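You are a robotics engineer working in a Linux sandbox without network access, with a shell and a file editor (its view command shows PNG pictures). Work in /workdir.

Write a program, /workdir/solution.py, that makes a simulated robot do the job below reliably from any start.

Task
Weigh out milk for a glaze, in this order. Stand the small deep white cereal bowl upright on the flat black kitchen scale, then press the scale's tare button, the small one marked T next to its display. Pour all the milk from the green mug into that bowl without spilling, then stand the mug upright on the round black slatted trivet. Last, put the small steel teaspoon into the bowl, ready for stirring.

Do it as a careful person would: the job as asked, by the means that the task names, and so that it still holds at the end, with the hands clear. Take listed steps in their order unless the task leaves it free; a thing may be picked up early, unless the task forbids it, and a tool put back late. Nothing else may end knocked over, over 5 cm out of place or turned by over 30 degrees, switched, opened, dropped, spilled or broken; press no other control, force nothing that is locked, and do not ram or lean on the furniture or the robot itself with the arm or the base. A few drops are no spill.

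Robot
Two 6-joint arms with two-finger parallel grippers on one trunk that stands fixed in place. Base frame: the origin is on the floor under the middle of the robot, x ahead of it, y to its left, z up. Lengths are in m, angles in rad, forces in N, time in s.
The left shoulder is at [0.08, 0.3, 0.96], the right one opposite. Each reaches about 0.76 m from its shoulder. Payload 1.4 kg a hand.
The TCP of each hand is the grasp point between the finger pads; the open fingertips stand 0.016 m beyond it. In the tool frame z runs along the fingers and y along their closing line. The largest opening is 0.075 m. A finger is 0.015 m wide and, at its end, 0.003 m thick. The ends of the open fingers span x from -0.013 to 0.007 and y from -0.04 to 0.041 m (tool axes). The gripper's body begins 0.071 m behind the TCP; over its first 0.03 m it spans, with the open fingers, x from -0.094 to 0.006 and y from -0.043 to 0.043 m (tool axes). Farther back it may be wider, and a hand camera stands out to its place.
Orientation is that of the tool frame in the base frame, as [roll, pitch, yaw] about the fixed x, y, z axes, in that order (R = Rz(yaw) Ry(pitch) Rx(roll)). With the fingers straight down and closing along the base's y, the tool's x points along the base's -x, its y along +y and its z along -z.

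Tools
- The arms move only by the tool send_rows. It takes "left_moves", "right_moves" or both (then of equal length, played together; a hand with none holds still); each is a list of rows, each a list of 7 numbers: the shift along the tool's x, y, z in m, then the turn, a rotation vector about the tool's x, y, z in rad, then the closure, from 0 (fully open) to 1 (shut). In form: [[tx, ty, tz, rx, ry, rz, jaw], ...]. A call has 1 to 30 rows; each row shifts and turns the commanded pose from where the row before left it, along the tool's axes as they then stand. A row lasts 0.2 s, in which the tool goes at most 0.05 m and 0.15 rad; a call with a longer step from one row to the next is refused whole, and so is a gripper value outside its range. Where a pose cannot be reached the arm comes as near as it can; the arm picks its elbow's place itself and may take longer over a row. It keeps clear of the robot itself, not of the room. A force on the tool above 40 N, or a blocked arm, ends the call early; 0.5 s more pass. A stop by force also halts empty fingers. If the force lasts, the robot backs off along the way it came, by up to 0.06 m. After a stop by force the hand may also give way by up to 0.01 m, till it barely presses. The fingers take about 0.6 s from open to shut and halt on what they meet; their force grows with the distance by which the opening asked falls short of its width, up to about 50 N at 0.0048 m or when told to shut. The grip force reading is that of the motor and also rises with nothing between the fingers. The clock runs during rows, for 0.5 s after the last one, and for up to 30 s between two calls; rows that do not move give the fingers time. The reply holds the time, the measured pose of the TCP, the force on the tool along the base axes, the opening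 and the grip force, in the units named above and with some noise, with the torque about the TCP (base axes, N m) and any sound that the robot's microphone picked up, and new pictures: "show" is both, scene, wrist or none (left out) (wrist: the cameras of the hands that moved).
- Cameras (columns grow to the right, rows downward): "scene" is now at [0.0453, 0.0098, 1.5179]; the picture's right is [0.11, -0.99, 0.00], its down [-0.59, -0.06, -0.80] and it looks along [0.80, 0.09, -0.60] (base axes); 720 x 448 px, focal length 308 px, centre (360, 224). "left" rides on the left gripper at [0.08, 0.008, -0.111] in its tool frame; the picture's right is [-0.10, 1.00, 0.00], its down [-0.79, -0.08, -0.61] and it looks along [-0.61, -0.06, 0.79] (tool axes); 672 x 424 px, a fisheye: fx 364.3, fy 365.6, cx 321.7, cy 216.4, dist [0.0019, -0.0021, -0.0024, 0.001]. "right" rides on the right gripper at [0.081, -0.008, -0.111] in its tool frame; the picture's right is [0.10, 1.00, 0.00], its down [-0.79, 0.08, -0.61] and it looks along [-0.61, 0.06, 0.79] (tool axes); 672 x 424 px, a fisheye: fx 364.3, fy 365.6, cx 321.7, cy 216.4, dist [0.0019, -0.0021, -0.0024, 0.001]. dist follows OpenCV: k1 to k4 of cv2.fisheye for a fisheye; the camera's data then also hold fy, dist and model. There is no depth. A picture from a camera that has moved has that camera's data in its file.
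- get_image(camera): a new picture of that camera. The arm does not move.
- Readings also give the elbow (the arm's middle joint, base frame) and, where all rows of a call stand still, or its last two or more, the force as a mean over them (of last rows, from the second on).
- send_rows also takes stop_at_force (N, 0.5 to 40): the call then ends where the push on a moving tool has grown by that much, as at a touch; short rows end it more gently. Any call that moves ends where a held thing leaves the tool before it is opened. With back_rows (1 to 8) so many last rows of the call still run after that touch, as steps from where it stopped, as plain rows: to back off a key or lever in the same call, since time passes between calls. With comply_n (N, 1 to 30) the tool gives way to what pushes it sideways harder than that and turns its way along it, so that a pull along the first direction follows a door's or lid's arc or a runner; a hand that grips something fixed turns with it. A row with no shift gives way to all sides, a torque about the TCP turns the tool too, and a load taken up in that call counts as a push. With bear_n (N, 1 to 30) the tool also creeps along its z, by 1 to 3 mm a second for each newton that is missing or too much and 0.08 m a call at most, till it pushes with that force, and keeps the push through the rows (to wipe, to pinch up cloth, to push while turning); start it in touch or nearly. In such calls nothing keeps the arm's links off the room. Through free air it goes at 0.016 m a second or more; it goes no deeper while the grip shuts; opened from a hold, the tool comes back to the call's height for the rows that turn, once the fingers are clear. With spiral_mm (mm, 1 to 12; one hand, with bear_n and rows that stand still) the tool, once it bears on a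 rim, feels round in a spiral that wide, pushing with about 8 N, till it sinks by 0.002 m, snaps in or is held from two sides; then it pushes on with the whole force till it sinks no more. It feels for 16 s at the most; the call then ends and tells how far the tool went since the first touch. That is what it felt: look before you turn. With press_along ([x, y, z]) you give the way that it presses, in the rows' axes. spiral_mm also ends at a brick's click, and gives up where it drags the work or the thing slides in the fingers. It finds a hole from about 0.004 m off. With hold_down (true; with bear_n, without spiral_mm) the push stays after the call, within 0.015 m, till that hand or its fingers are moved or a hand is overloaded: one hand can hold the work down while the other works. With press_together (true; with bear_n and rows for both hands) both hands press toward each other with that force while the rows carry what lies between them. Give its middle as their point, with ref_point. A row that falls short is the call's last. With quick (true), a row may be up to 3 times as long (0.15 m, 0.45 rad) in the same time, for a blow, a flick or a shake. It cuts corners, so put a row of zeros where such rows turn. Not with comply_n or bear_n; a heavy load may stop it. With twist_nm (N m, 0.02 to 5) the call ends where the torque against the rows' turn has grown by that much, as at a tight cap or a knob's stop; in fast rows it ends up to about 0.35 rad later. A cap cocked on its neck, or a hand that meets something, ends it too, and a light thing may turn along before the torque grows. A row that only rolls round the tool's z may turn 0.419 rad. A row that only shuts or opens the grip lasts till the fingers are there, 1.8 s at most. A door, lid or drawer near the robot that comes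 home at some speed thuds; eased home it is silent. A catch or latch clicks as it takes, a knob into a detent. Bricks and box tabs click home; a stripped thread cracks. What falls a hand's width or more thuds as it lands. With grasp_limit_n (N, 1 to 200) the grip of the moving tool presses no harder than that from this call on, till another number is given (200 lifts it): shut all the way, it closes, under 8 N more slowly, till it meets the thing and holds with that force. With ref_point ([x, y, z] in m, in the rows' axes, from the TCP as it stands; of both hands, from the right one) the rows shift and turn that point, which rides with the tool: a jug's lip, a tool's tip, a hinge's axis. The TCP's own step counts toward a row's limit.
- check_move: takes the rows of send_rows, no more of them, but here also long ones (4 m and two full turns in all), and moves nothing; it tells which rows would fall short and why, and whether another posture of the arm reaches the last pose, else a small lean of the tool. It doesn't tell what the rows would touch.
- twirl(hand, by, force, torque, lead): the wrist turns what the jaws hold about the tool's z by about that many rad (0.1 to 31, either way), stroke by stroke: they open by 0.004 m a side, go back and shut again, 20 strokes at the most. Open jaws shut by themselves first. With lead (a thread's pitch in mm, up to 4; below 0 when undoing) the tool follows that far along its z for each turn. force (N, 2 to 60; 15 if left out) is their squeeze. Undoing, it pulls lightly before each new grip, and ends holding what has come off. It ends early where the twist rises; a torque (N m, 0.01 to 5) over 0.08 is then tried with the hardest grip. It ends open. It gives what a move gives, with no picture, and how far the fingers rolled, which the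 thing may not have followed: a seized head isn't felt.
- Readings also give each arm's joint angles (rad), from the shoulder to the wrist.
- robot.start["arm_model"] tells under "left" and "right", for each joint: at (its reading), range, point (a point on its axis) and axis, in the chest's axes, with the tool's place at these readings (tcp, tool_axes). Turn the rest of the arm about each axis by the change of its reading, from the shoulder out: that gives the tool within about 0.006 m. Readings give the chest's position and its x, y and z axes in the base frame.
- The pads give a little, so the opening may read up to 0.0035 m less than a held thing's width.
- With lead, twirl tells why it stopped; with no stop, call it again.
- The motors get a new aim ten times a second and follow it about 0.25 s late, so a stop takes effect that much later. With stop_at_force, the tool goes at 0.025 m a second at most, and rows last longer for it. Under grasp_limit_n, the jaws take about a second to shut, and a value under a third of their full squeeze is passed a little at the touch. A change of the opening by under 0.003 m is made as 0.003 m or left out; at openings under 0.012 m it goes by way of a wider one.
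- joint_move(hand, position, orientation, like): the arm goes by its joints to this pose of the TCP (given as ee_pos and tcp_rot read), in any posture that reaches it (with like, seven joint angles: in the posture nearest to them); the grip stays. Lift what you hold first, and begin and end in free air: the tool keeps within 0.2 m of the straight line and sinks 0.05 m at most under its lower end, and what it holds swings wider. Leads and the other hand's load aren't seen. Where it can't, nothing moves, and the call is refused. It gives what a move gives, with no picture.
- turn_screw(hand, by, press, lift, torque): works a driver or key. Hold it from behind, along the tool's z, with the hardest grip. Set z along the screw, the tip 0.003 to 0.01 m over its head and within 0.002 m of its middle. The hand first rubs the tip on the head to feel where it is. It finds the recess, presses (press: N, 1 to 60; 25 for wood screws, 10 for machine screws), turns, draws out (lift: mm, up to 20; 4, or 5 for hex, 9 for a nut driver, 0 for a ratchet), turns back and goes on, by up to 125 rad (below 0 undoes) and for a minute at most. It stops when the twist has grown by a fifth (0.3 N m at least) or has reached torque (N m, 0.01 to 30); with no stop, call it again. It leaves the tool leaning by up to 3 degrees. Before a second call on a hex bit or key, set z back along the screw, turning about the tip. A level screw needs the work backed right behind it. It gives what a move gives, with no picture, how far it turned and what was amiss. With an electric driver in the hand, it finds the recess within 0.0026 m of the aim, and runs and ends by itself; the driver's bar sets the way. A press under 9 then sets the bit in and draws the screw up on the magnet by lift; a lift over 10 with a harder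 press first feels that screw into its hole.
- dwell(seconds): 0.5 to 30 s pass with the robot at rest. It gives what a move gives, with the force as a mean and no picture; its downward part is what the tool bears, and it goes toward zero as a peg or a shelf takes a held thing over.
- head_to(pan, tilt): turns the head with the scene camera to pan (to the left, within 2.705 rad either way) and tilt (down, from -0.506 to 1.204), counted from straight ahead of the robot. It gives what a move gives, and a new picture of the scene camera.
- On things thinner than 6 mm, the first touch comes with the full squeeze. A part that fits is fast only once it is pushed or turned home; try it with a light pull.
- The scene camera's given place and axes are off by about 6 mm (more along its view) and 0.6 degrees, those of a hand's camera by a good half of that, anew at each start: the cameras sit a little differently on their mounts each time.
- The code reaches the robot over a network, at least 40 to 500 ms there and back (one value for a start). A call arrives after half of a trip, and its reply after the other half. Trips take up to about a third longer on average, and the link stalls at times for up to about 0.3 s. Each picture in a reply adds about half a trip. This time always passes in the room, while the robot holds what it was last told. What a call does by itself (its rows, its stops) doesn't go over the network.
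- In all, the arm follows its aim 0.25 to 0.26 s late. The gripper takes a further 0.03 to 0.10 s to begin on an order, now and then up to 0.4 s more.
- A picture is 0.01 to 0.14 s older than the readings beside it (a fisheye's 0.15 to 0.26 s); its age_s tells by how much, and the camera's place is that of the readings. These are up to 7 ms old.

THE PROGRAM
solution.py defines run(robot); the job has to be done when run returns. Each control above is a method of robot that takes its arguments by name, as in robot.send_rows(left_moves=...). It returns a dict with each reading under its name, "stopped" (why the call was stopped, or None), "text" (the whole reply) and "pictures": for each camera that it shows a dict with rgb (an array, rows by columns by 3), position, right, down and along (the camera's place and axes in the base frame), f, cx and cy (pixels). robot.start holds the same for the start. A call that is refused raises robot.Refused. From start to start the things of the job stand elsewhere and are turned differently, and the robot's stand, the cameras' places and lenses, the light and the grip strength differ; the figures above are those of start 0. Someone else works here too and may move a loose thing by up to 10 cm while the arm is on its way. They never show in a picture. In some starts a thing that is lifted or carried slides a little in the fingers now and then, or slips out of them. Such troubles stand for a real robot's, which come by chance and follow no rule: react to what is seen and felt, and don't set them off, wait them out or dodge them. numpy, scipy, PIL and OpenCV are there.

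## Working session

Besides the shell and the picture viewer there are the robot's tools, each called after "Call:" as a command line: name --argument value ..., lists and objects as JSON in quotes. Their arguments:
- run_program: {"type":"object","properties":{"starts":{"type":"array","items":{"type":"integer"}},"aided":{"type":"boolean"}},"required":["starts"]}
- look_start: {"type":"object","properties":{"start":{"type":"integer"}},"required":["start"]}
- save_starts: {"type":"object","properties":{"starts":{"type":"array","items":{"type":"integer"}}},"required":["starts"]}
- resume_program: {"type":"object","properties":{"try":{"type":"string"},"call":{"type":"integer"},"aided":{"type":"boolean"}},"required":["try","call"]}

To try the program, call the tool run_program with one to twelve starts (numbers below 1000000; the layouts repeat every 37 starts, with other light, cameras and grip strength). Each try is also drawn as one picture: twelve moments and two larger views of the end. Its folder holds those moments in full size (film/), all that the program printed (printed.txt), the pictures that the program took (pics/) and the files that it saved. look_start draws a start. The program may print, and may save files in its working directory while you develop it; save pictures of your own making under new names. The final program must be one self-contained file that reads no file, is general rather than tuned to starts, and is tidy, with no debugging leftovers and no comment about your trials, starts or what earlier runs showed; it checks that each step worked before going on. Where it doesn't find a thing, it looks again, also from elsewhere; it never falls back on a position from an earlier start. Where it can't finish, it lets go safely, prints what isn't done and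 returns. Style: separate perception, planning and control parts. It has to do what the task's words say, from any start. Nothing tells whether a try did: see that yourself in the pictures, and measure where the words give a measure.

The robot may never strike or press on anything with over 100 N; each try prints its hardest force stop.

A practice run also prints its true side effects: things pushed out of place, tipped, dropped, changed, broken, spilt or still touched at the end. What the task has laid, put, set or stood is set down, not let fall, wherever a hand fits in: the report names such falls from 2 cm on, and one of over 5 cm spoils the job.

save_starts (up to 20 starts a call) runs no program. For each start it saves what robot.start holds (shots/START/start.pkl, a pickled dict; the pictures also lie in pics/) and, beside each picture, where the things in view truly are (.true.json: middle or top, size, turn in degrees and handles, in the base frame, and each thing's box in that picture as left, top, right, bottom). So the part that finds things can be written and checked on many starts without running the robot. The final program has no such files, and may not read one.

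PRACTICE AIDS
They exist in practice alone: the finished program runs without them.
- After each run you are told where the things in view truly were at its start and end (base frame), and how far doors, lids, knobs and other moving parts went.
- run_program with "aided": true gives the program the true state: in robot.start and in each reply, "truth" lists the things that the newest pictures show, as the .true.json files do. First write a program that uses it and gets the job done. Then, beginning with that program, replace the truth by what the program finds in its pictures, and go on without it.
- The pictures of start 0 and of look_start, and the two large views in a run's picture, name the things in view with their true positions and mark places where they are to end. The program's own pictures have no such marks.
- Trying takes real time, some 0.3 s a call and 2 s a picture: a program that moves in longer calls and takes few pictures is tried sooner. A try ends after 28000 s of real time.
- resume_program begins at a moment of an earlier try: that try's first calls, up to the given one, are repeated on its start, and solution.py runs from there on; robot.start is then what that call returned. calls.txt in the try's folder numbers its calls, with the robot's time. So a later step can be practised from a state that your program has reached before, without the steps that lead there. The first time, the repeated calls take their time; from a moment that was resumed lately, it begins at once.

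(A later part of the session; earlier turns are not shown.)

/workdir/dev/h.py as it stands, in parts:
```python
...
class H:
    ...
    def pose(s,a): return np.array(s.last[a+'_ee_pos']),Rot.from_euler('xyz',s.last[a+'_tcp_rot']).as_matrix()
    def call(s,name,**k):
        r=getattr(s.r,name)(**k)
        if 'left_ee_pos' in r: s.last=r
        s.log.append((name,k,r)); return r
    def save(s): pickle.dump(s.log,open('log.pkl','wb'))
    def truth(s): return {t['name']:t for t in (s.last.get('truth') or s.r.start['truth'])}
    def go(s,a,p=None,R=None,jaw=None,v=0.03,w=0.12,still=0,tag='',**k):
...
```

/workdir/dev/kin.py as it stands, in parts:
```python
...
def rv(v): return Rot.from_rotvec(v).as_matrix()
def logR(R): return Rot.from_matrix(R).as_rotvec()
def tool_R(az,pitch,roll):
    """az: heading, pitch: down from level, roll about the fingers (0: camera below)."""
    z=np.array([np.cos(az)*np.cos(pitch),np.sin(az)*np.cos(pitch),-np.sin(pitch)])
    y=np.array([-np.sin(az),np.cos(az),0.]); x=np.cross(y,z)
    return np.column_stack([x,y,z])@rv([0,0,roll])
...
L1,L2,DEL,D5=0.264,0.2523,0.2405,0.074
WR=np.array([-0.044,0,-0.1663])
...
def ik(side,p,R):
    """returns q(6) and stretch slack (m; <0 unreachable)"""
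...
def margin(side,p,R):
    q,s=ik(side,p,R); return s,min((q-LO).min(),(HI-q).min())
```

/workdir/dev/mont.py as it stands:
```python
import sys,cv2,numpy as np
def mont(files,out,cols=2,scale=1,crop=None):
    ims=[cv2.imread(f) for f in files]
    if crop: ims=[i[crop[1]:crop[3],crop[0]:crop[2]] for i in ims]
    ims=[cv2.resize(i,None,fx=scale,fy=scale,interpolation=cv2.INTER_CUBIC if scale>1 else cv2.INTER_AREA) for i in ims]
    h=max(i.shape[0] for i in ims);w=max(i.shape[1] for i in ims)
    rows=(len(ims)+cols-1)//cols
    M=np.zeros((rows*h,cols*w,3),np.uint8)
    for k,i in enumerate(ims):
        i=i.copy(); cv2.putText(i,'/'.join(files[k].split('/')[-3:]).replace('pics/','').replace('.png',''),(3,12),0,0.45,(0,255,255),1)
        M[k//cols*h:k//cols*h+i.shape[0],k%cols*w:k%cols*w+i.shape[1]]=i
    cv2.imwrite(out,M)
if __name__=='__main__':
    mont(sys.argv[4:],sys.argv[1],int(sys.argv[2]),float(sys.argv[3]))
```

View /tmp/m.png

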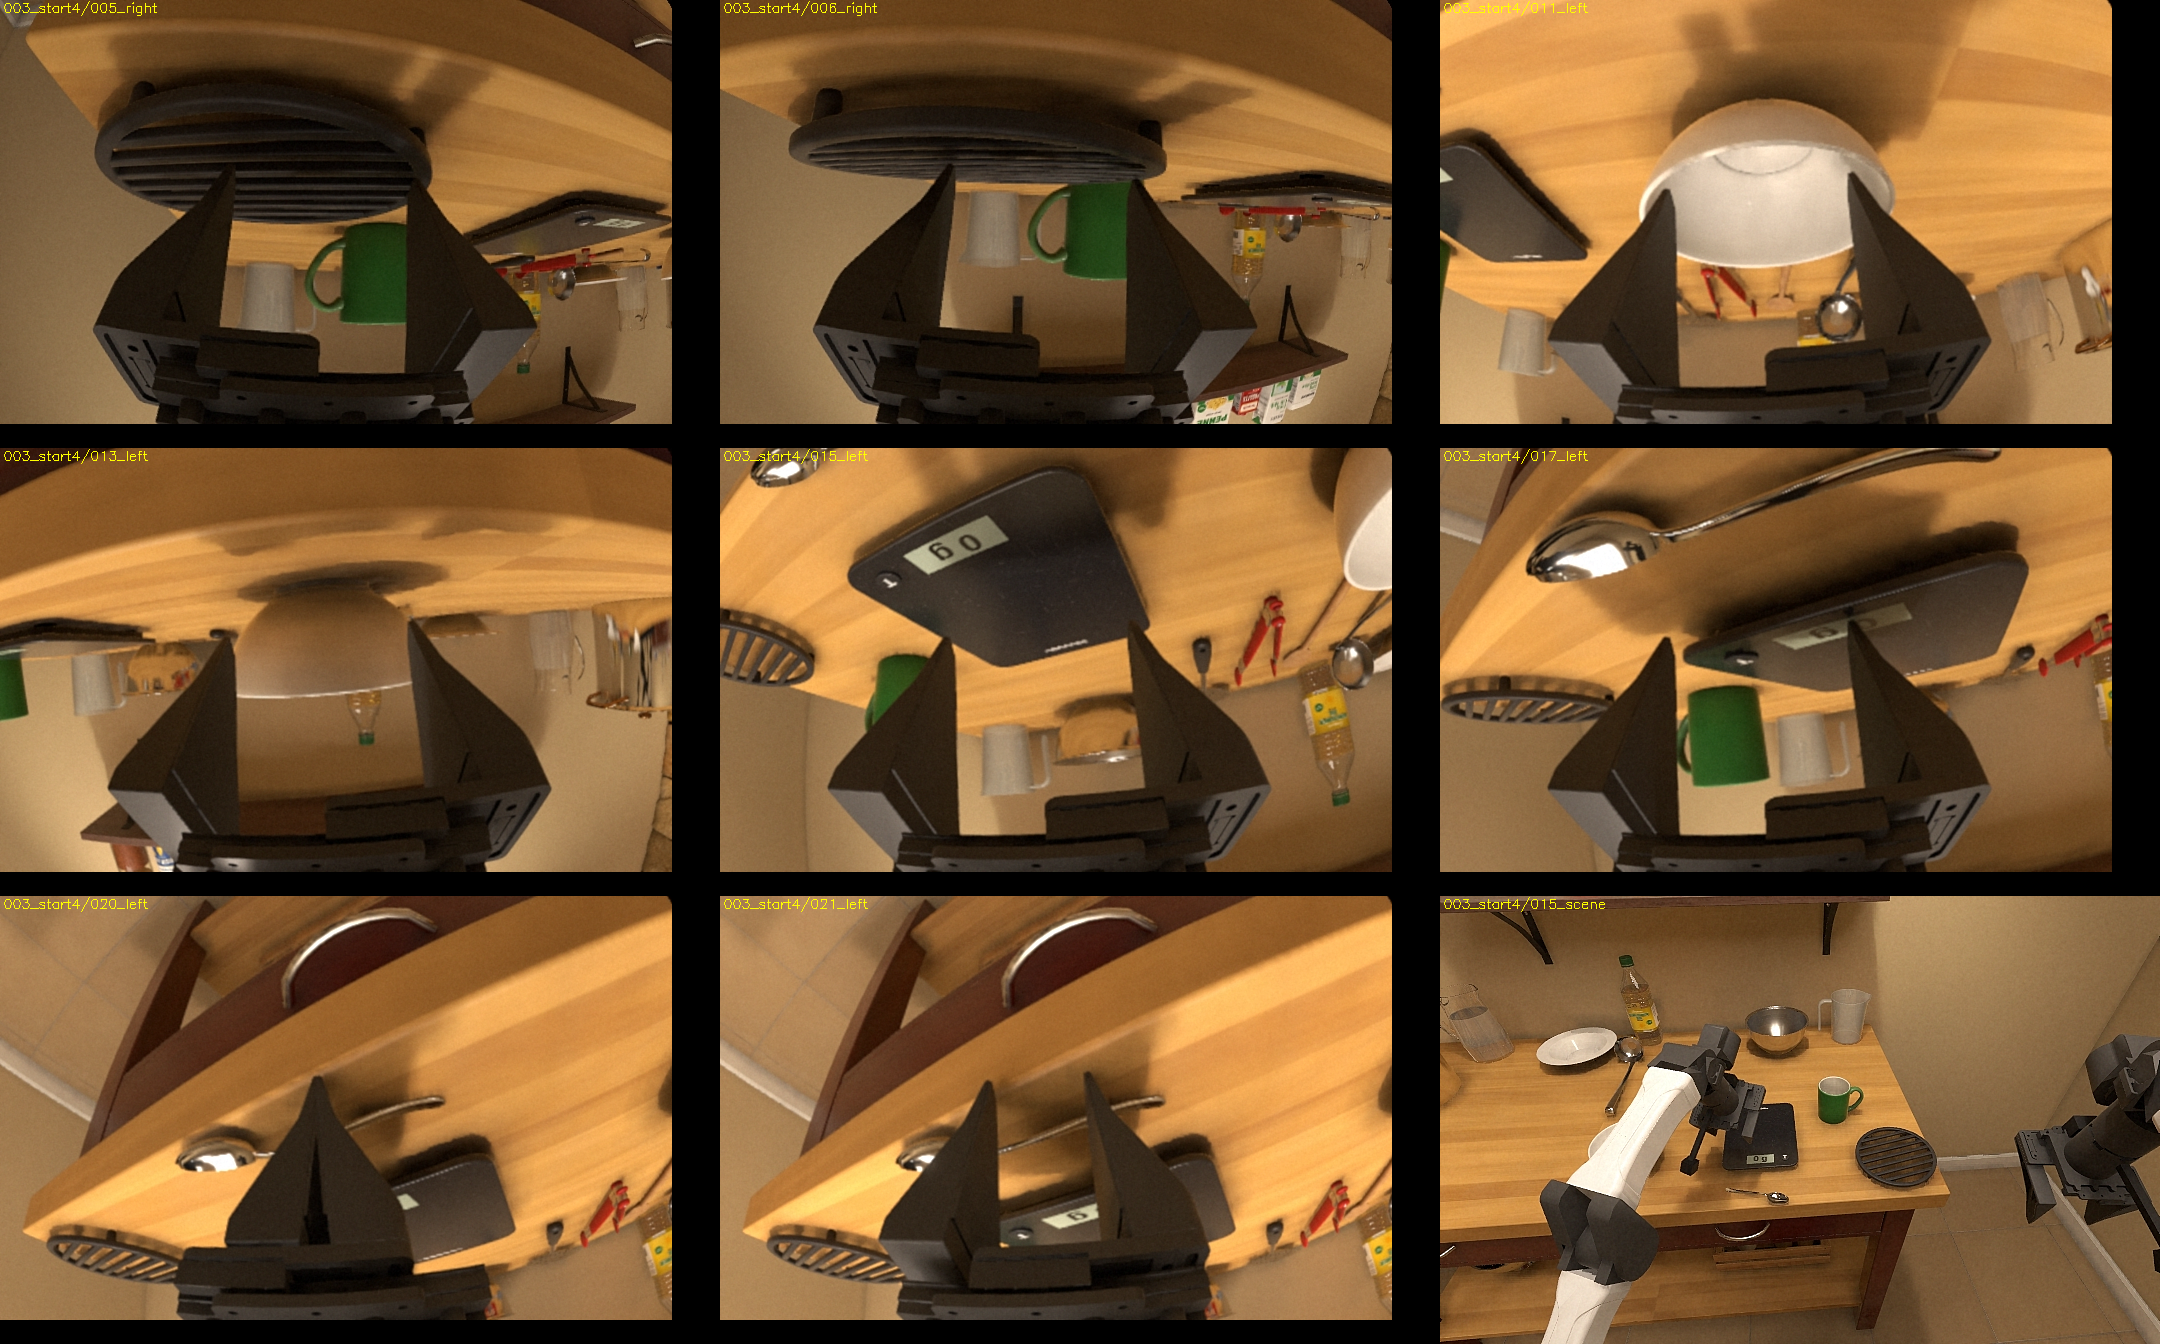

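```bash
cd /workdir; cat >> dev/kin.py <<'E'
def fk(side,q):
    sg=1 if side=='left' else -1
    az=-sg*q[0]; er=np.array([np.cos(az),np.sin(az),0]); et=np.array([-np.sin(az),np.cos(az),0]); up=np.array([0,0,1.])
    d=lambda a: np.sin(a)*er+np.cos(a)*up
    phi=q[1]+q[2]+q[3]; C=np.array([0.06,0.3*sg,0.96])+0.02*er+L1*d(q[1])+L2*d(q[1]+q[2]-DEL)+D5*d(phi)
    yaw=sg*(q[4]-np.pi/2); z=np.cos(yaw)*d(phi)+np.sin(yaw)*et; x=d(phi+np.pi/2)
    R=np.column_stack([x,np.cross(z,x),z])@rv([0,0,-sg*q[5]])
    return C-R@WR,R
HAND=np.array([[x,y,0.016] for x in(-.013,.007) for y in(-.041,.041)]+[[x,y,-0.075] for x in(-.094,.006) for y in(-.055,.055)]+[[0.10,0,-0.1],[0.10,0,-0.13],[0.08,0,-0.09]])
E
python3 - <<'E'
import re
s=open('/workdir/dev/h.py').read()
a=s.index("    def go(")
s=s[:a]+'''    def play(s,a,path,jaw=None,still=0,tag='',quiet=False,**k):
        if jaw is not None: s.jaw[a]=jaw
        pp,RR=s.cmd[a]; rows=[]
        for pi,Ri in path:
            sl,m=margin(a,pi,Ri); assert sl>0 and m>0.0,(tag,'infeasible',pi,sl,ik(a,pi,Ri)[0])
            rows.append([*map(float,RR.T@(pi-pp)),*map(float,logR(RR.T@Ri)),float(s.jaw[a])]); pp,RR=pi,Ri
        rows+=[[0.]*6+[float(s.jaw[a])]]*still
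        while rows:
            kk=dict(k)
            if len(rows)>30: kk.pop('show',None)
            r=s.call('send_rows',**{a+'_moves':rows[:30]},**kk); rows=rows[30:]
            if r['stopped']: break
        p,R=pp,RR; s.cmd[a]=(p,R); pm,Rm=s.pose(a); r['cmd']=(a,p,R)
        if not quiet: print(f"#{len(s.log)-1} t{r['t']:.1f} {tag} {a[0]} {p.round(3)} e{((pm-p)*1000).round(1)} r{np.degrees(logR(Rm@R.T)).round(1)} F{r[a+'_wrist_force']} op{r[a+'_opening']} ff{r[a+'_finger_force']} sl{margin(a,p,R)[0]:.3f}", r['stopped'] or '')
        for l in r['text'].split('\\n'):
            if not l.startswith(('t:','left_','right_','chest','head','left joints','right joints')): print('    >',l)
        if r['stopped']: s.cmd[a]=(pm,Rm)
        return r
    def line(s,a,p=None,R=None,v=0.03,w=0.12,**k):
        p0,R0=s.cmd[a]; p=p0 if p is None else np.array(p,float); R=R0 if R is None else R
        d=logR(R0.T@R); n=int(max(1,np.ceil(np.linalg.norm(p-p0)/v),np.ceil(np.linalg.norm(d)/w)))
        return s.play(a,[(p0+(p-p0)*i/n,R0@rv(d*i/n)) for i in range(1,n+1)],**k)
    def joint(s,a,p,R,v=0.04,w=0.13,**k):
        q0=ik(a,*s.cmd[a])[0]; q1,sl=ik(a,np.array(p,float),R); assert sl>0,(p,sl)
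        for n in range(1,200):
            P=[fk(a,q0+(q1-q0)*i/n) for i in range(n+1)]
            if all(np.linalg.norm(P[i+1][0]-P[i][0])<v and np.linalg.norm(logR(P[i][1].T@P[i+1][1]))<w for i in range(n)): break
        return s.play(a,P[1:],**k)
def feas(a,p,R,sl=0.004,m=0.05):
    s,mm=margin(a,p,R); return s>sl and mm>m
def azim(a,p): return np.arctan2(p[1]-(0.3 if a=='left' else -0.3),p[0]-0.06)
'''
open('/workdir/dev/h.py','w').write(s)
E
python3 - <<'E'
import sys; sys.path.insert(0,'/workdir/dev')
from h import *
import json
for side in ['left','right']:
    q=np.array([.3,.5,1.2,.4,1.2,.7]); print(ik(side,*fk(side,q)))
print('layout, mug r, handle rel. to away, bowl r(L), scale r(L), r(R), trivet r(R), spoon r(L)')
for s in range(37):
    T={x['name']:x for x in json.load(open(f'/workdir/shots/{s}/pics/000_scene.true.json'))['things']}
    m=T['mug']; a=np.radians(m['yaw']); c=np.array(m['centre'][:2])-0.019*np.array([np.cos(a),np.sin(a)])
    r=lambda p,sg: np.hypot(p[0]-.06,p[1]-.3*sg)
    print(s,f"{r(c,-1):.2f} {(np.degrees(a-azim('right',c))+180)%360-180:4.0f} | {r(T['cereal bowl']['centre'],1):.2f} {r(T['kitchen scale']['centre'],1):.2f} {r(T['kitchen scale']['centre'],-1):.2f} {r(T['trivet']['centre'],-1):.2f} {r(T['teaspoon']['centre'],1):.2f}",end='\n' if s%3==2 else '   ')
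E
cat > solution.py <<'E'
import sys,os
sys.path.insert(0,'/workdir/dev')
from h import *
D=np.radians
def run(robot):
    h=H(robot); T=h.truth(); rng=np.random.default_rng(1)
    try:
        for a,sg in (('left',1),('right',-1)):
            h.joint(a,[0.3,0.4*sg,1.05],tool_R(0.3*sg,D(65),0))
        h.call('head_to',pan=0.0,tilt=0.75)
        for a,sg,names in (('left',1,['kitchen scale','cereal bowl','kitchen scale']),('right',-1,['mug','kitchen scale','trivet'])):
            for i in range(15):
                m=np.array(T[names[i%3]]['centre'])
                while True:
                    R=tool_R(azim(a,m)+rng.uniform(-.5,.5),D(rng.uniform(25,85)),rng.choice([0,0,1.5,-1.5,.7,-.7])); p=m-R[:,2]*rng.uniform(.08,.25)+rng.normal(0,.02,3)
                    if feas(a,p,R) and (p[2]+HAND@R[2]).min()>1.0: break
                h.joint(a,p,R,still=2,show='wrist',tag=names[i%3])
            if a=='left':
                for i in range(6): h.line(a,h.cmd[a][0]+[0,0,-0.001])
                for i in range(6): h.line(a,h.cmd[a][0]+[0,0,0.002])
            h.joint(a,[0.3,0.4*sg,1.05],tool_R(0.3*sg,D(65),0))
    finally: h.save()
E
```

```text
(array([0.3, 0.5, 1.2, 0.4, 1.2, 0.7]), np.float64(0.058253097012035904))
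(array([0.3, 0.5, 1.2, 0.4, 1.2, 0.7]), np.float64(0.058253097012035904))
layout, mug r, handle rel. to away, bowl r(L), scale r(L), r(R), trivet r(R), spoon r(L)
0 0.64  -32 | 0.65 0.68 0.78 0.58 0.51   1 0.58   -6 | 0.63 0.67 0.74 0.57 0.50   2 0.75  -39 | 0.61 0.67 0.71 0.55 0.51
3 0.70 -124 | 0.63 0.61 0.65 0.49 0.48   4 0.71 -102 | 0.56 0.67 0.71 0.53 0.51   5 0.75  158 | 0.57 0.65 0.75 0.52 0.50
6 0.68 -100 | 0.60 0.66 0.78 0.58 0.50   7 0.66  177 | 0.63 0.64 0.76 0.66 0.46   8 0.70  -13 | 0.64 0.66 0.75 0.52 0.46
9 0.72  158 | 0.62 0.64 0.75 0.52 0.49   10 0.71 -166 | 0.52 0.61 0.70 0.50 0.45   11 0.72   62 | 0.62 0.63 0.79 0.62 0.45
12 0.61   -0 | 0.64 0.68 0.70 0.52 0.49   13 0.51  -10 | 0.59 0.67 0.71 0.54 0.49   14 0.68   -4 | 0.57 0.63 0.76 0.50 0.45
15 0.67  -15 | 0.53 0.64 0.74 0.54 0.45   16 0.69  -15 | 0.60 0.67 0.76 0.50 0.45   17 0.63  -31 | 0.63 0.63 0.79 0.70 0.50
18 0.71   12 | 0.62 0.68 0.77 0.56 0.52   19 0.77   76 | 0.60 0.64 0.75 0.60 0.47   20 0.73  156 | 0.61 0.64 0.77 0.52 0.45
21 0.70  -19 | 0.59 0.65 0.78 0.63 0.49   22 0.61   -6 | 0.54 0.63 0.67 0.57 0.47   23 0.65  -10 | 0.58 0.65 0.75 0.55 0.48
24 0.58  159 | 0.62 0.68 0.70 0.62 0.48   25 0.57   75 | 0.64 0.65 0.74 0.58 0.49   26 0.74  -98 | 0.56 0.62 0.71 0.50 0.46
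27 0.71  155 | 0.56 0.62 0.74 0.55 0.45   28 0.53  142 | 0.58 0.68 0.74 0.51 0.52   29 0.72  164 | 0.62 0.66 0.78 0.63 0.51
30 0.75 -146 | 0.62 0.67 0.79 0.53 0.44   31 0.67 -110 | 0.52 0.61 0.70 0.50 0.45   32 0.60 -130 | 0.61 0.67 0.78 0.57 0.50
33 0.63  -22 | 0.62 0.67 0.75 0.60 0.51   34 0.76   -4 | 0.63 0.67 0.75 0.56 0.51   35 0.66  157 | 0.65 0.66 0.77 0.57 0.45
36 0.75    5 | 0.68 0.74 0.73 0.59 0.56   
```

Call:
run_program --starts '[4]' --aided true

```text
start 4: the program ran to its end; ended at 146 s after 48 calls; force stops 0; side effects: none; picture: runs/004_start4/film.png
truly, at the start (base frame, m): cereal bowl middle [0.623, 0.332, 0.914], turned -168.0 degrees; kitchen scale middle [0.68, 0.046, 0.889], turned -90.0 degrees; kitchen scale tare button middle [0.594, -0.009, 0.899], slid to -0.0 (shut 0.0, open 0.002); mug middle [0.748, -0.157, 0.927], turned -89.0 degrees; trivet middle [0.584, -0.258, 0.889], turned -78.0 degrees; teaspoon middle [0.507, 0.055, 0.887], turned -109.0 degrees
truly, at the end (base frame, m): cereal bowl middle [0.623, 0.332, 0.914], turned -168.0 degrees; kitchen scale middle [0.68, 0.046, 0.889], turned -90.0 degrees; kitchen scale tare button middle [0.594, -0.009, 0.899], slid to -0.0 (shut 0.0, open 0.002); mug middle [0.748, -0.157, 0.927], turned -89.0 degrees; trivet middle [0.584, -0.258, 0.889], turned -78.0 degrees; teaspoon middle [0.507, 0.055, 0.887], turned -109.0 degrees
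truly, parts that move: kitchen scale tare button slides from 0 (shut) to 2 (open) mm: -0 at the start, -0 to -0 on the way, -0 at the end; cutlery drawer slides from 0 (shut) to 400 (open) mm: 0 at the start, 0 to 0 on the way, 0 at the end
#28 t81.5  l [0.491 0.149 1.063] e[-0.9 -1.2 -8.6] r[ 0.6  0.7 -0.1] F[-4.7, 1.3, -4.8] op0.0751 ff0.0 sl0.111 
#29 t82.6  l [0.491 0.149 1.065] e[-0.2 -0.  -8.5] r[ 0.5  0.6 -0.1] F[0.0, -0.1, -2.0] op0.0751 ff0.0 sl0.109 
#30 t83.7  l [0.491 0.149 1.067] e[ 0.3 -0.7 -5.6] r[ 0.5  0.2 -0. ] F[-1.5, -0.1, -2.2] op0.0751 ff0.0 sl0.108 
#31 t84.8  l [0.491 0.149 1.069] e[-0.7 -1.3 -6.7] r[ 0.5  0.5 -0.2] F[2.4, -0.7, -0.5] op0.0751 ff0.1 sl0.106 
#32 t87.5  l [0.3  0.4  1.05] e[ 3.1 -1.3 -0.1] r[ 0.1 -0.5 -0. ] F[0.2, -0.2, 0.8] op0.0751 ff0.0 sl0.144 
#33 t91.2 mug r [ 0.591 -0.154  1.073] e[-4.4 -1.   0.9] r[-0.1  0.4  0.3] F[-3.8, 0.0, -1.2] op0.0751 ff0.0 sl0.066 
#34 t96.6 kitchen scale r [ 0.568 -0.055  1.045] e[-0.3 -2.8  4. ] r[ 0.4 -0.5 -0.3] F[-4.7, -2.4, -2.2] op0.0751 ff0.2 sl0.050 
#35 t102.1 trivet r [ 0.49  -0.223  1.058] e[ 1.4  2.5 -7.9] r[-0.1  1.2  0.7] F[0.3, 0.0, -2.0] op0.0751 ff0.1 sl0.038 
#36 t105.2 mug r [ 0.607 -0.139  1.046] e[-3.3 -0.9  2.5] r[0.4 0.2 0.2] F[-2.7, -2.7, -1.2] op0.0751 ff0.0 sl0.019 
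#37 t107.7 kitchen scale r [ 0.58  -0.059  1.029] e[ 0.2  1.3 -7.7] r[-0.9  0.7  0.1] F[6.0, 1.9, 1.8] op0.0751 ff0.1 sl0.047 
#38 t111.0 trivet r [ 0.417 -0.216  1.046] e[3.7 1.5 0.7] r[ 0.  -0.   0.4] F[3.3, 1.5, 1.6] op0.0751 ff0.1 sl0.152 
#39 t113.5 mug r [ 0.563 -0.203  1.035] e[-3.8  0.3  1.4] r[-0.4  0.2  0.2] F[-4.7, 0.0, -1.3] op0.0751 ff0.1 sl0.113 
#40 t116.4 kitchen scale r [ 0.553 -0.033  1.036] e[-2.7 -0.1  2.7] r[ 0.7 -0.4  0. ] F[-5.4, -3.3, -2.3] op0.0751 ff0.2 sl0.067 
#41 t119.1 trivet r [ 0.513 -0.231  1.035] e[-0.8 -0.8  0.9] r[ 0.  -0.3 -0.1] F[-2.9, -0.3, -1.8] op0.0751 ff0.0 sl0.034 
#42 t121.5 mug r [ 0.583 -0.185  1.054] e[ 1.5 -1.5 -3.7] r[-0.1  0.9 -0.5] F[4.2, 0.3, 3.0] op0.0751 ff0.0 sl0.081 
#43 t124.4 kitchen scale r [ 0.582 -0.074  1.025] e[ 0.9 -2.5  4.3] r[ 0.2 -0.5 -0.7] F[-8.2, -2.3, -3.5] op0.0751 ff0.0 sl0.010 
#44 t127.5 trivet r [ 0.45  -0.308  1.07 ] e[ 1.   1.6 -1.4] r[0.  0.5 0.7] F[4.1, 0.1, 3.6] op0.0751 ff0.1 sl0.102 
#45 t132.4 mug r [ 0.597 -0.298  1.058] e[-0.5  0.4  6.8] r[ 0.1 -0.  -0.1] F[0.4, -0.2, 1.7] op0.0751 ff0.0 sl0.131 
#46 t139.1 kitchen scale r [0.555 0.042 1.045] e[-0.8 -1.6  3.2] r[ 0.2 -0.5  0.1] F[-5.6, -4.1, -3.1] op0.0751 ff0.1 sl0.043 
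#47 t143.0 trivet r [ 0.406 -0.302  1.021] e[ 0.9 -0.4 -0.9] r[ 0.1  0.6 -0.2] F[2.7, 0.6, 1.7] op0.0751 ff0.0 sl0.222 
#48 t145.3  r [ 0.3  -0.4   1.05] e[-0.1  0.2 -2.5] r[ 0.2 -0.1  0.5] F[-3.1, 2.8, -5.1] op0.0751 ff0.0 sl0.144
```

```bash
cd /workdir; sed -n 17,30p runs/004_start4/printed.txt; F=$(ls runs/004_start4/pics/*_left.png runs/004_start4/pics/*_right.png | grep -v 000_ | awk 'NR%5==1||NR%5==3'); python3 dev/mont.py /tmp/m.png 4 0.7 $F
```

```text
#19 t71.0 kitchen scale l [0.491 0.149 1.063] e[ 0.  -0.2 -3.8] r[ 0.6  0.5 -0.1] F[1.9, -0.5, 1.3] op0.0751 ff0.1 sl0.111 
#20 t72.6  l [0.491 0.149 1.062] e[ 0.3 -0.2 -3.2] r[ 0.4  0.5 -0.1] F[7.2, -2.2, 3.7] op0.0751 ff0.0 sl0.111 
#21 t73.7  l [0.491 0.149 1.061] e[ 0.  -0.6 -2.5] r[ 0.6  0.5 -0.1] F[3.7, -2.0, 1.9] op0.0751 ff0.1 sl0.112 
#22 t74.8  l [0.491 0.149 1.06 ] e[ 0.5 -1.  -3.3] r[ 0.5  0.4 -0.1] F[4.1, -0.6, 2.5] op0.0751 ff0.0 sl0.113 
#23 t76.0  l [0.491 0.149 1.059] e[ 0.5 -0.6 -3.4] r[ 0.5  0.4 -0.1] F[4.1, -0.6, 2.2] op0.0751 ff0.0 sl0.114 
#24 t77.0  l [0.491 0.149 1.058] e[ 0.1 -0.3 -3.7] r[ 0.5  0.6 -0.2] F[3.5, -1.4, 2.5] op0.0751 ff0.0 sl0.114 
#25 t78.2  l [0.491 0.149 1.057] e[ 0.  -0.4 -3.3] r[ 0.5  0.6 -0.2] F[4.8, -0.8, 2.5] op0.0751 ff0.0 sl0.115 
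#26 t79.3  l [0.491 0.149 1.059] e[ 0.  -0.3 -5.3] r[ 0.6  0.6 -0.1] F[3.4, -1.3, 0.8] op0.0751 ff0.1 sl0.114 
#27 t80.4  l [0.491 0.149 1.061] e[-0.1 -0.3 -7.2] r[ 0.6  0.6 -0.1] F[0.6, -0.1, -0.6] op0.0751 ff0.1 sl0.112 
#28 t81.5  l [0.491 0.149 1.063] e[-0.9 -1.2 -8.6] r[ 0.6  0.7 -0.1] F[-4.7, 1.3, -4.8] op0.0751 ff0.0 sl0.111 
#29 t82.6  l [0.491 0.149 1.065] e[-0.2 -0.  -8.5] r[ 0.5  0.6 -0.1] F[0.0, -0.1, -2.0] op0.0751 ff0.0 sl0.109 
#30 t83.7  l [0.491 0.149 1.067] e[ 0.3 -0.7 -5.6] r[ 0.5  0.2 -0. ] F[-1.5, -0.1, -2.2] op0.0751 ff0.0 sl0.108 
#31 t84.8  l [0.491 0.149 1.069] e[-0.7 -1.3 -6.7] r[ 0.5  0.5 -0.2] F[2.4, -0.7, -0.5] op0.0751 ff0.1 sl0.106 
#32 t87.5  l [0.3  0.4  1.05] e[ 3.1 -1.3 -0.1] r[ 0.1 -0.5 -0. ] F[0.2, -0.2, 0.8] op0.0751 ff0.0 sl0.144 
```

View /tmp/m.png

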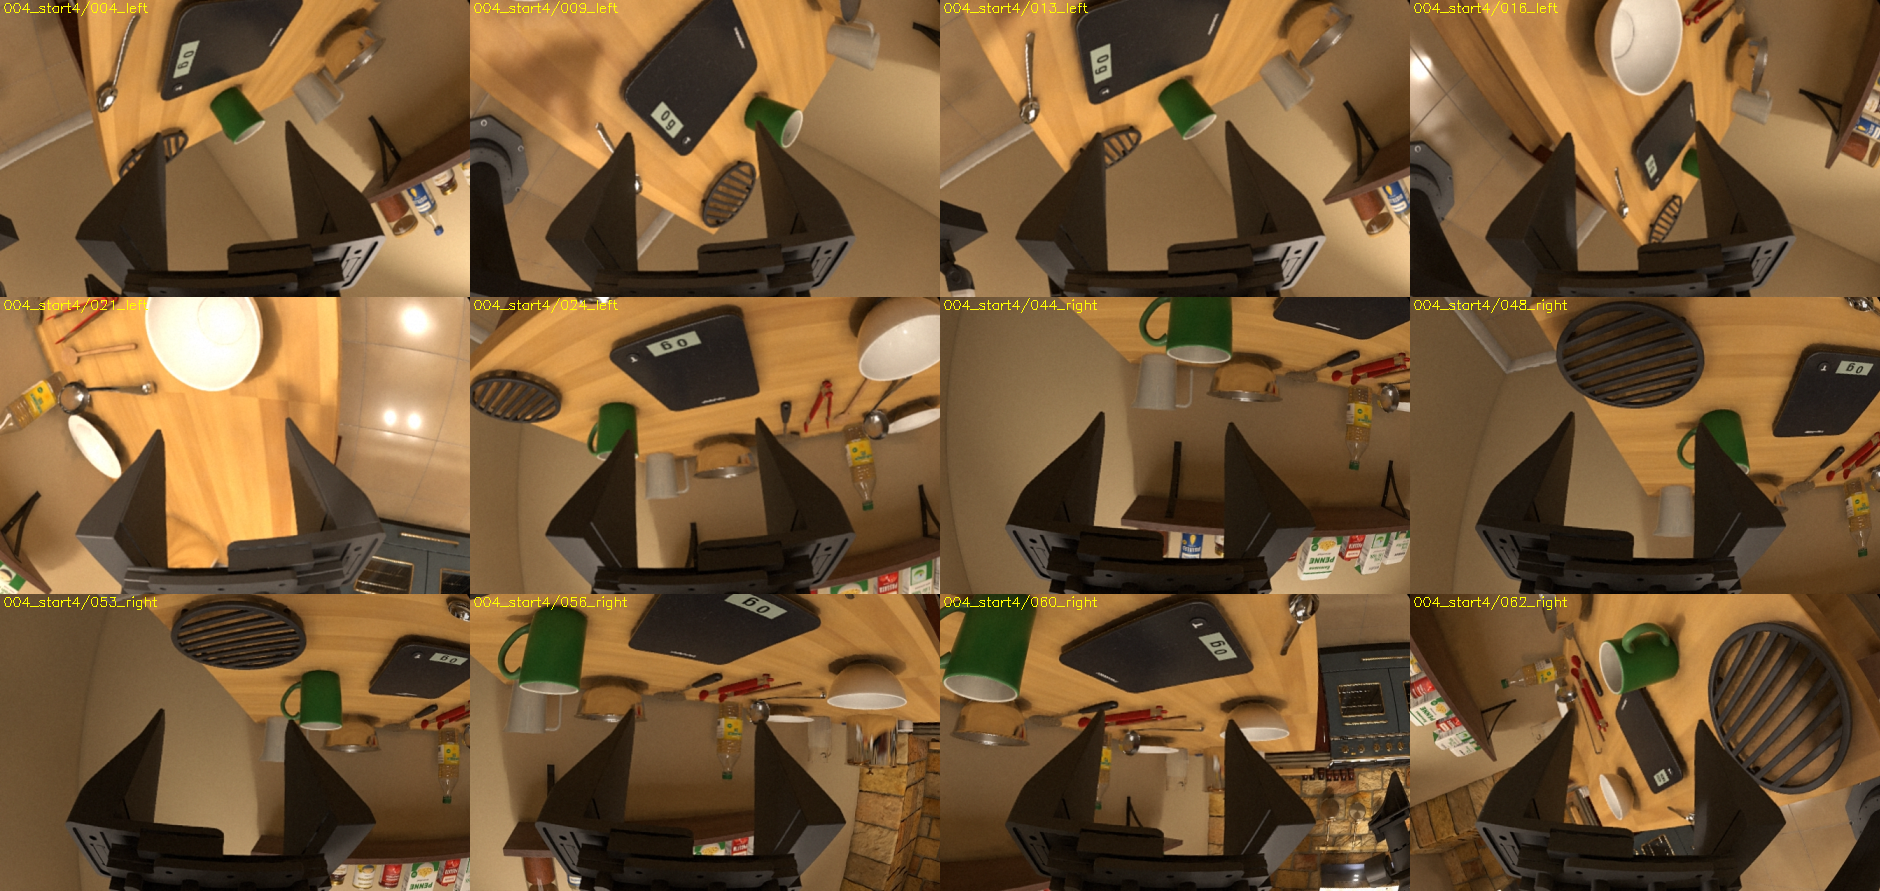

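```bash
cd /workdir; python3 - <<'E'
import cv2,numpy as np,json,sys
sys.path.insert(0,'dev')
ims=[]
for f in ['runs/004_start4/pics/021_left.png','runs/003_start4/pics/021_left.png']:
    im=cv2.imread(f); im=(255*(im/255.)**0.6).astype(np.uint8)[150:424,80:580]
    im=cv2.resize(im,None,fx=2,fy=2,interpolation=cv2.INTER_CUBIC)
    for u in range(100,580,50): cv2.line(im,((u-80)*2,0),((u-80)*2,8),(255,0,0)); cv2.putText(im,str(u),((u-80)*2-12,20),0,.4,(255,0,0))
    for v in range(175,424,25): cv2.line(im,(0,(v-150)*2),(8,(v-150)*2),(255,0,0)); cv2.putText(im,str(v),(10,(v-150)*2+4),0,.4,(255,0,0))
    ims.append(im)
s=cv2.imread('runs/003_start4/pics/015_scene.png')[170:400,520:720]
s=cv2.resize((255*(s/255.)**0.6).astype(np.uint8),(477,548),interpolation=cv2.INTER_CUBIC)
s2=cv2.imread('runs/003_start4/pics/015_scene.png')[110:300,200:365]
s2=cv2.resize((255*(s2/255.)**0.6).astype(np.uint8),(477,548),interpolation=cv2.INTER_CUBIC)
cv2.imwrite('/tmp/m.png',np.hstack([np.vstack(ims),np.vstack([s,s2])]))
E
```

```text
(no output)
```

View /tmp/m.png

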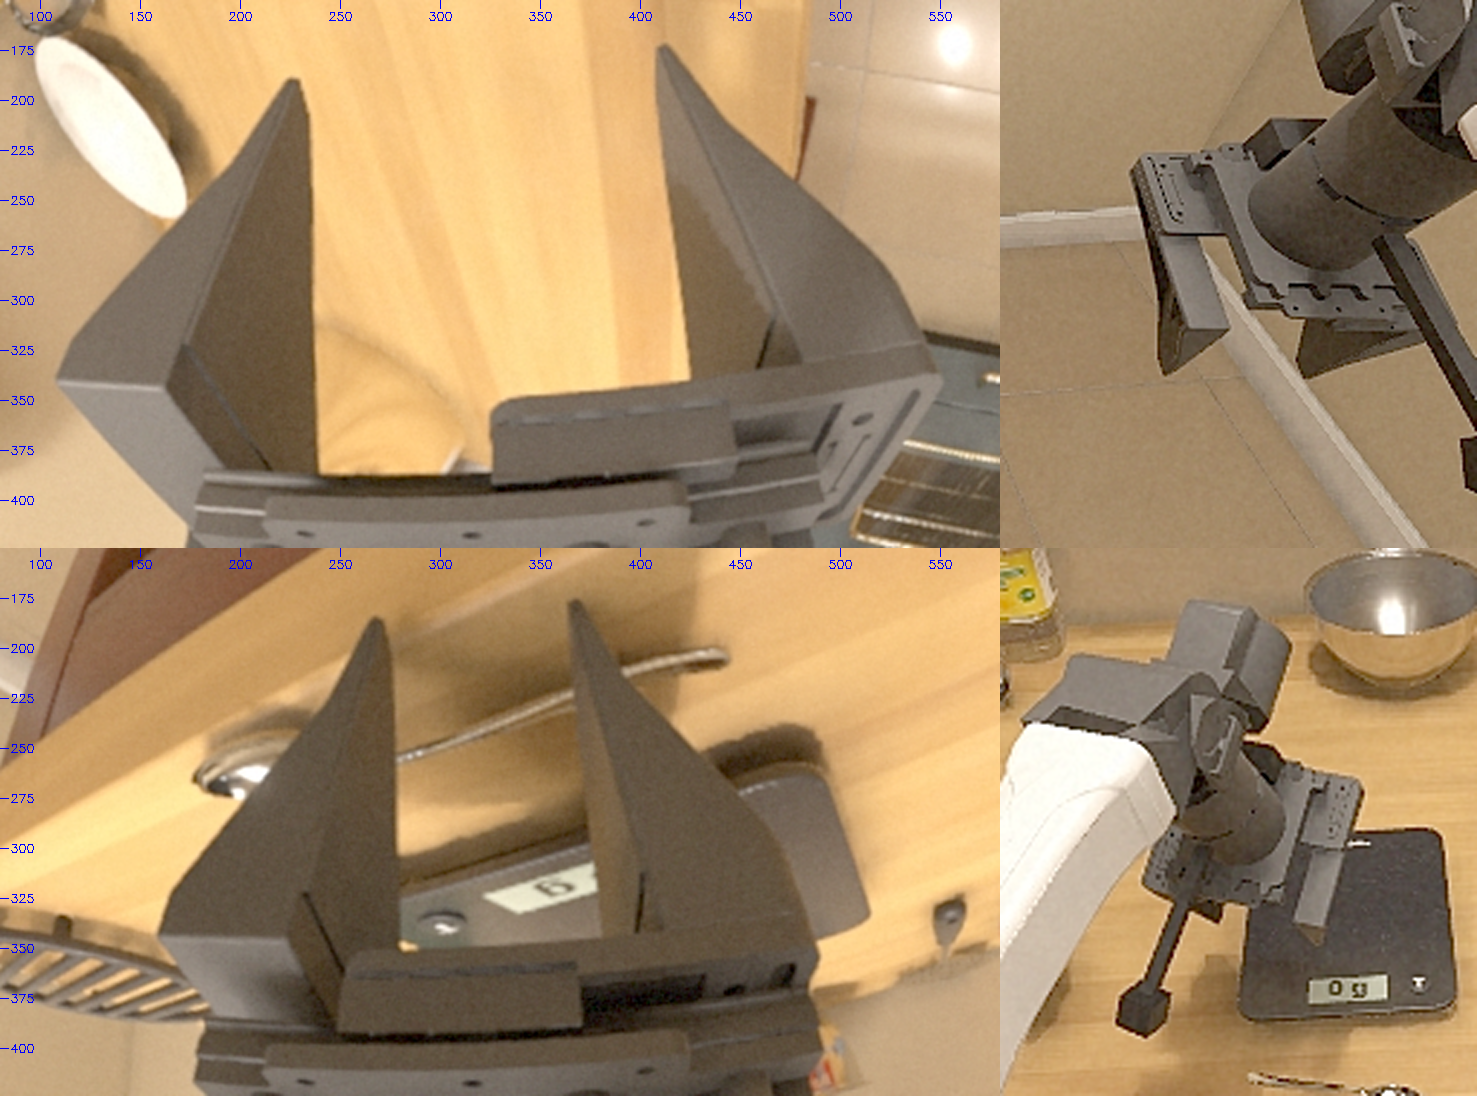

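```bash
cd /workdir; cat > dev/vis.py <<'E'
import numpy as np,cv2
from kin import *
class Cam:
    def __init__(s,pic):
        s.p=np.array(pic['position'],float); A=np.column_stack([pic['right'],pic['down'],pic['along']])
        u,_,vt=np.linalg.svd(A); s.R=u@vt
        s.f=np.array([pic['f'],pic.get('fy',pic['f'])]); s.c=np.array([pic['cx'],pic['cy']]); s.k=pic.get('dist') if pic.get('model')=='fisheye' else None
        s.rgb=pic.get('rgb')
    def moved(s,p,R):
        o=object.__new__(Cam); o.__dict__.update(s.__dict__); o.p=p; o.R=R; return o
    def project(s,P):
        X=(np.asarray(P)-s.p)@s.R
        if s.k is None: return X[...,:2]/np.maximum(X[...,2:],1e-3)*s.f+s.c
        r=np.maximum(np.hypot(X[...,0],X[...,1]),1e-9); t=np.arctan2(r,X[...,2]); k=s.k; t2=t*t
        d=t*(1+t2*(k[0]+t2*(k[1]+t2*(k[2]+t2*k[3]))))
        return X[...,:2]*(d/r)[...,None]*s.f+s.c
    def rays(s,uv):
        m=(np.asarray(uv,float)-s.c)/s.f
        if s.k is None: X=np.concatenate([m,np.ones_like(m[...,:1])],-1); X/=np.linalg.norm(X,axis=-1,keepdims=True)
        else:
            d=np.maximum(np.linalg.norm(m,axis=-1),1e-9); t=d.copy(); k=s.k
            for _ in range(3): t2=t*t; t=d/(1+t2*(k[0]+t2*(k[1]+t2*(k[2]+t2*k[3]))))
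            X=np.concatenate([m*(np.sin(t)/d)[...,None],np.cos(t)[...,None]],-1)
        return X@s.R.T
    def at_height(s,uv,z):
        r=s.rays(uv); return s.p+r*((z-s.p[2])/r[...,2])[...,None]
E
python3 - <<'E'
import sys; sys.path.insert(0,'/workdir/dev')
from vis import *
import pickle
L=pickle.load(open('/workdir/runs/004_start4/log.pkl','rb'))
for side in('left','right'):
    r=L[0][2]; c=Cam(r['pictures'][side]); p=np.array(r[side+'_ee_pos']); R=Rot.from_euler('xyz',r[side+'_tcp_rot']).as_matrix()
    ct=c.moved(R.T@(c.p-p),R.T@c.R); print(side,ct.p.round(4),ct.R.round(4).T.tolist())
    if side=='left': cl=ct
def tri(a,b,dy):
    ra,rb=cl.rays(a),cl.rays(b)
    t=np.linalg.lstsq(np.column_stack([ra,-rb]),np.array([0,-dy,0]),rcond=None); return (cl.p+ra*t[0][0]).round(4),np.sqrt(t[1]).round(4)
for n,a,b,dy in [('tipL',(227,190),(268,185),.0185),('outer',(108,341),(159,343),.0185),('inner',(163,344),(224,345),.0185),('knee',(174,322),(234,322),.0185),('tipR',(411,173),(367,177),-.0185),('outerR',(550,338),(489,354),-.0185),('kneeR',(467,308),(400,312),-.0185),('outknee',(115,322),(165,322),.0185)]:
    print(n,*tri(a,b,dy))
print(cl.project(np.array([[x,y,.016] for y in(-.0375,.0375) for x in(-.013,0,.007)])).round(0))
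# far edge of the inner face, at y=-0.0375
for uv in [(230,190),(234,208),(236,280),(239,386),(222,205),(200,260)]:
    r=cl.rays(uv); print(uv,(cl.p+r*(-.0375-cl.p[1])/r[1]).round(4))
for uv in [(408,174),(408,205),(417,280),(425,338),(420,200),(445,262)]:
    r=cl.rays(uv); print(uv,(cl.p+r*(.0375-cl.p[1])/r[1]).round(4))
E
```

```text
left [ 0.0808  0.0087 -0.1109] [[-0.0981, 0.9952, -0.0003], [-0.7873, -0.0778, -0.6117], [-0.6088, -0.0598, 0.7911]]
right [ 0.0804 -0.008  -0.1106] [[0.0982, 0.9952, -0.0007], [-0.7871, 0.0773, -0.6119], [-0.6089, 0.0606, 0.7909]]
tipL [-0.0004 -0.0407  0.0185] [0.0004]
outer [ 0.0022 -0.063  -0.0613] [0.0005]
inner [ 0.0022 -0.0433 -0.061 ] [0.0002]
knee [ 0.003  -0.0414 -0.0538] [0.]
tipR [0.0017 0.0381 0.0164] [0.0003]
outerR [ 0.0017  0.0612 -0.0679] [0.001]
kneeR [ 0.0028  0.0401 -0.0545] [0.001]
outknee [ 0.0028 -0.0628 -0.0544] [0.0006]
[[239. 216.]
 [233. 192.]
 [229. 178.]
 [408. 202.]
 [410. 177.]
 [410. 162.]]
(230, 190) [ 0.0025 -0.0375  0.0136]
(234, 208) [-0.0058 -0.0375  0.0122]
(236, 280) [-0.0259 -0.0375 -0.0108]
(239, 386) [-0.0502 -0.0375 -0.0472]
(222, 205) [ 0.0044 -0.0375  0.0003]
(200, 260) [ 0.0061 -0.0375 -0.0316]
(408, 174) [-0.0006  0.0375  0.0193]
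(408, 205) [-0.0148  0.0375  0.0165]
(417, 280) [-0.0337  0.0375 -0.0106]
(425, 338) [-0.0427  0.0375 -0.0338]
(420, 200) [ 0.002   0.0375 -0.0034]
(445, 262) [ 0.0047  0.0375 -0.0384]
```

```bash
cd /workdir; python3 - <<'E'
import cv2,numpy as np
rows=[]
for f,cr in [('runs/003_start4/pics/015_left.png',(0,0,672,270)),('runs/004_start4/pics/048_right.png',(0,0,672,270)),('runs/003_start4/pics/011_left.png',(0,30,672,300)),('shots/7/pics/000_scene.png',(150,140,486,275))]:
    im=cv2.imread(f)[cr[1]:cr[3],cr[0]:cr[2]]
    im=cv2.resize(im,(672,270),interpolation=cv2.INTER_CUBIC)
    x=cv2.GaussianBlur(im.astype(np.float32),(0,0),.8); B,G,R=x[...,0],x[...,1],x[...,2]
    a=np.log(R+15); b=np.log((R+12)/(B+12))
    n=lambda v,lo,hi: cv2.cvtColor((np.clip((v-lo)/(hi-lo),0,1)*255).astype(np.uint8),cv2.COLOR_GRAY2BGR)
    rows.append(np.hstack([im,n(a,3.2,5.6),n(b,-.1,1.3)]))
cv2.imwrite('/tmp/m.png',np.vstack(rows))
E
```

```text
(no output)
```

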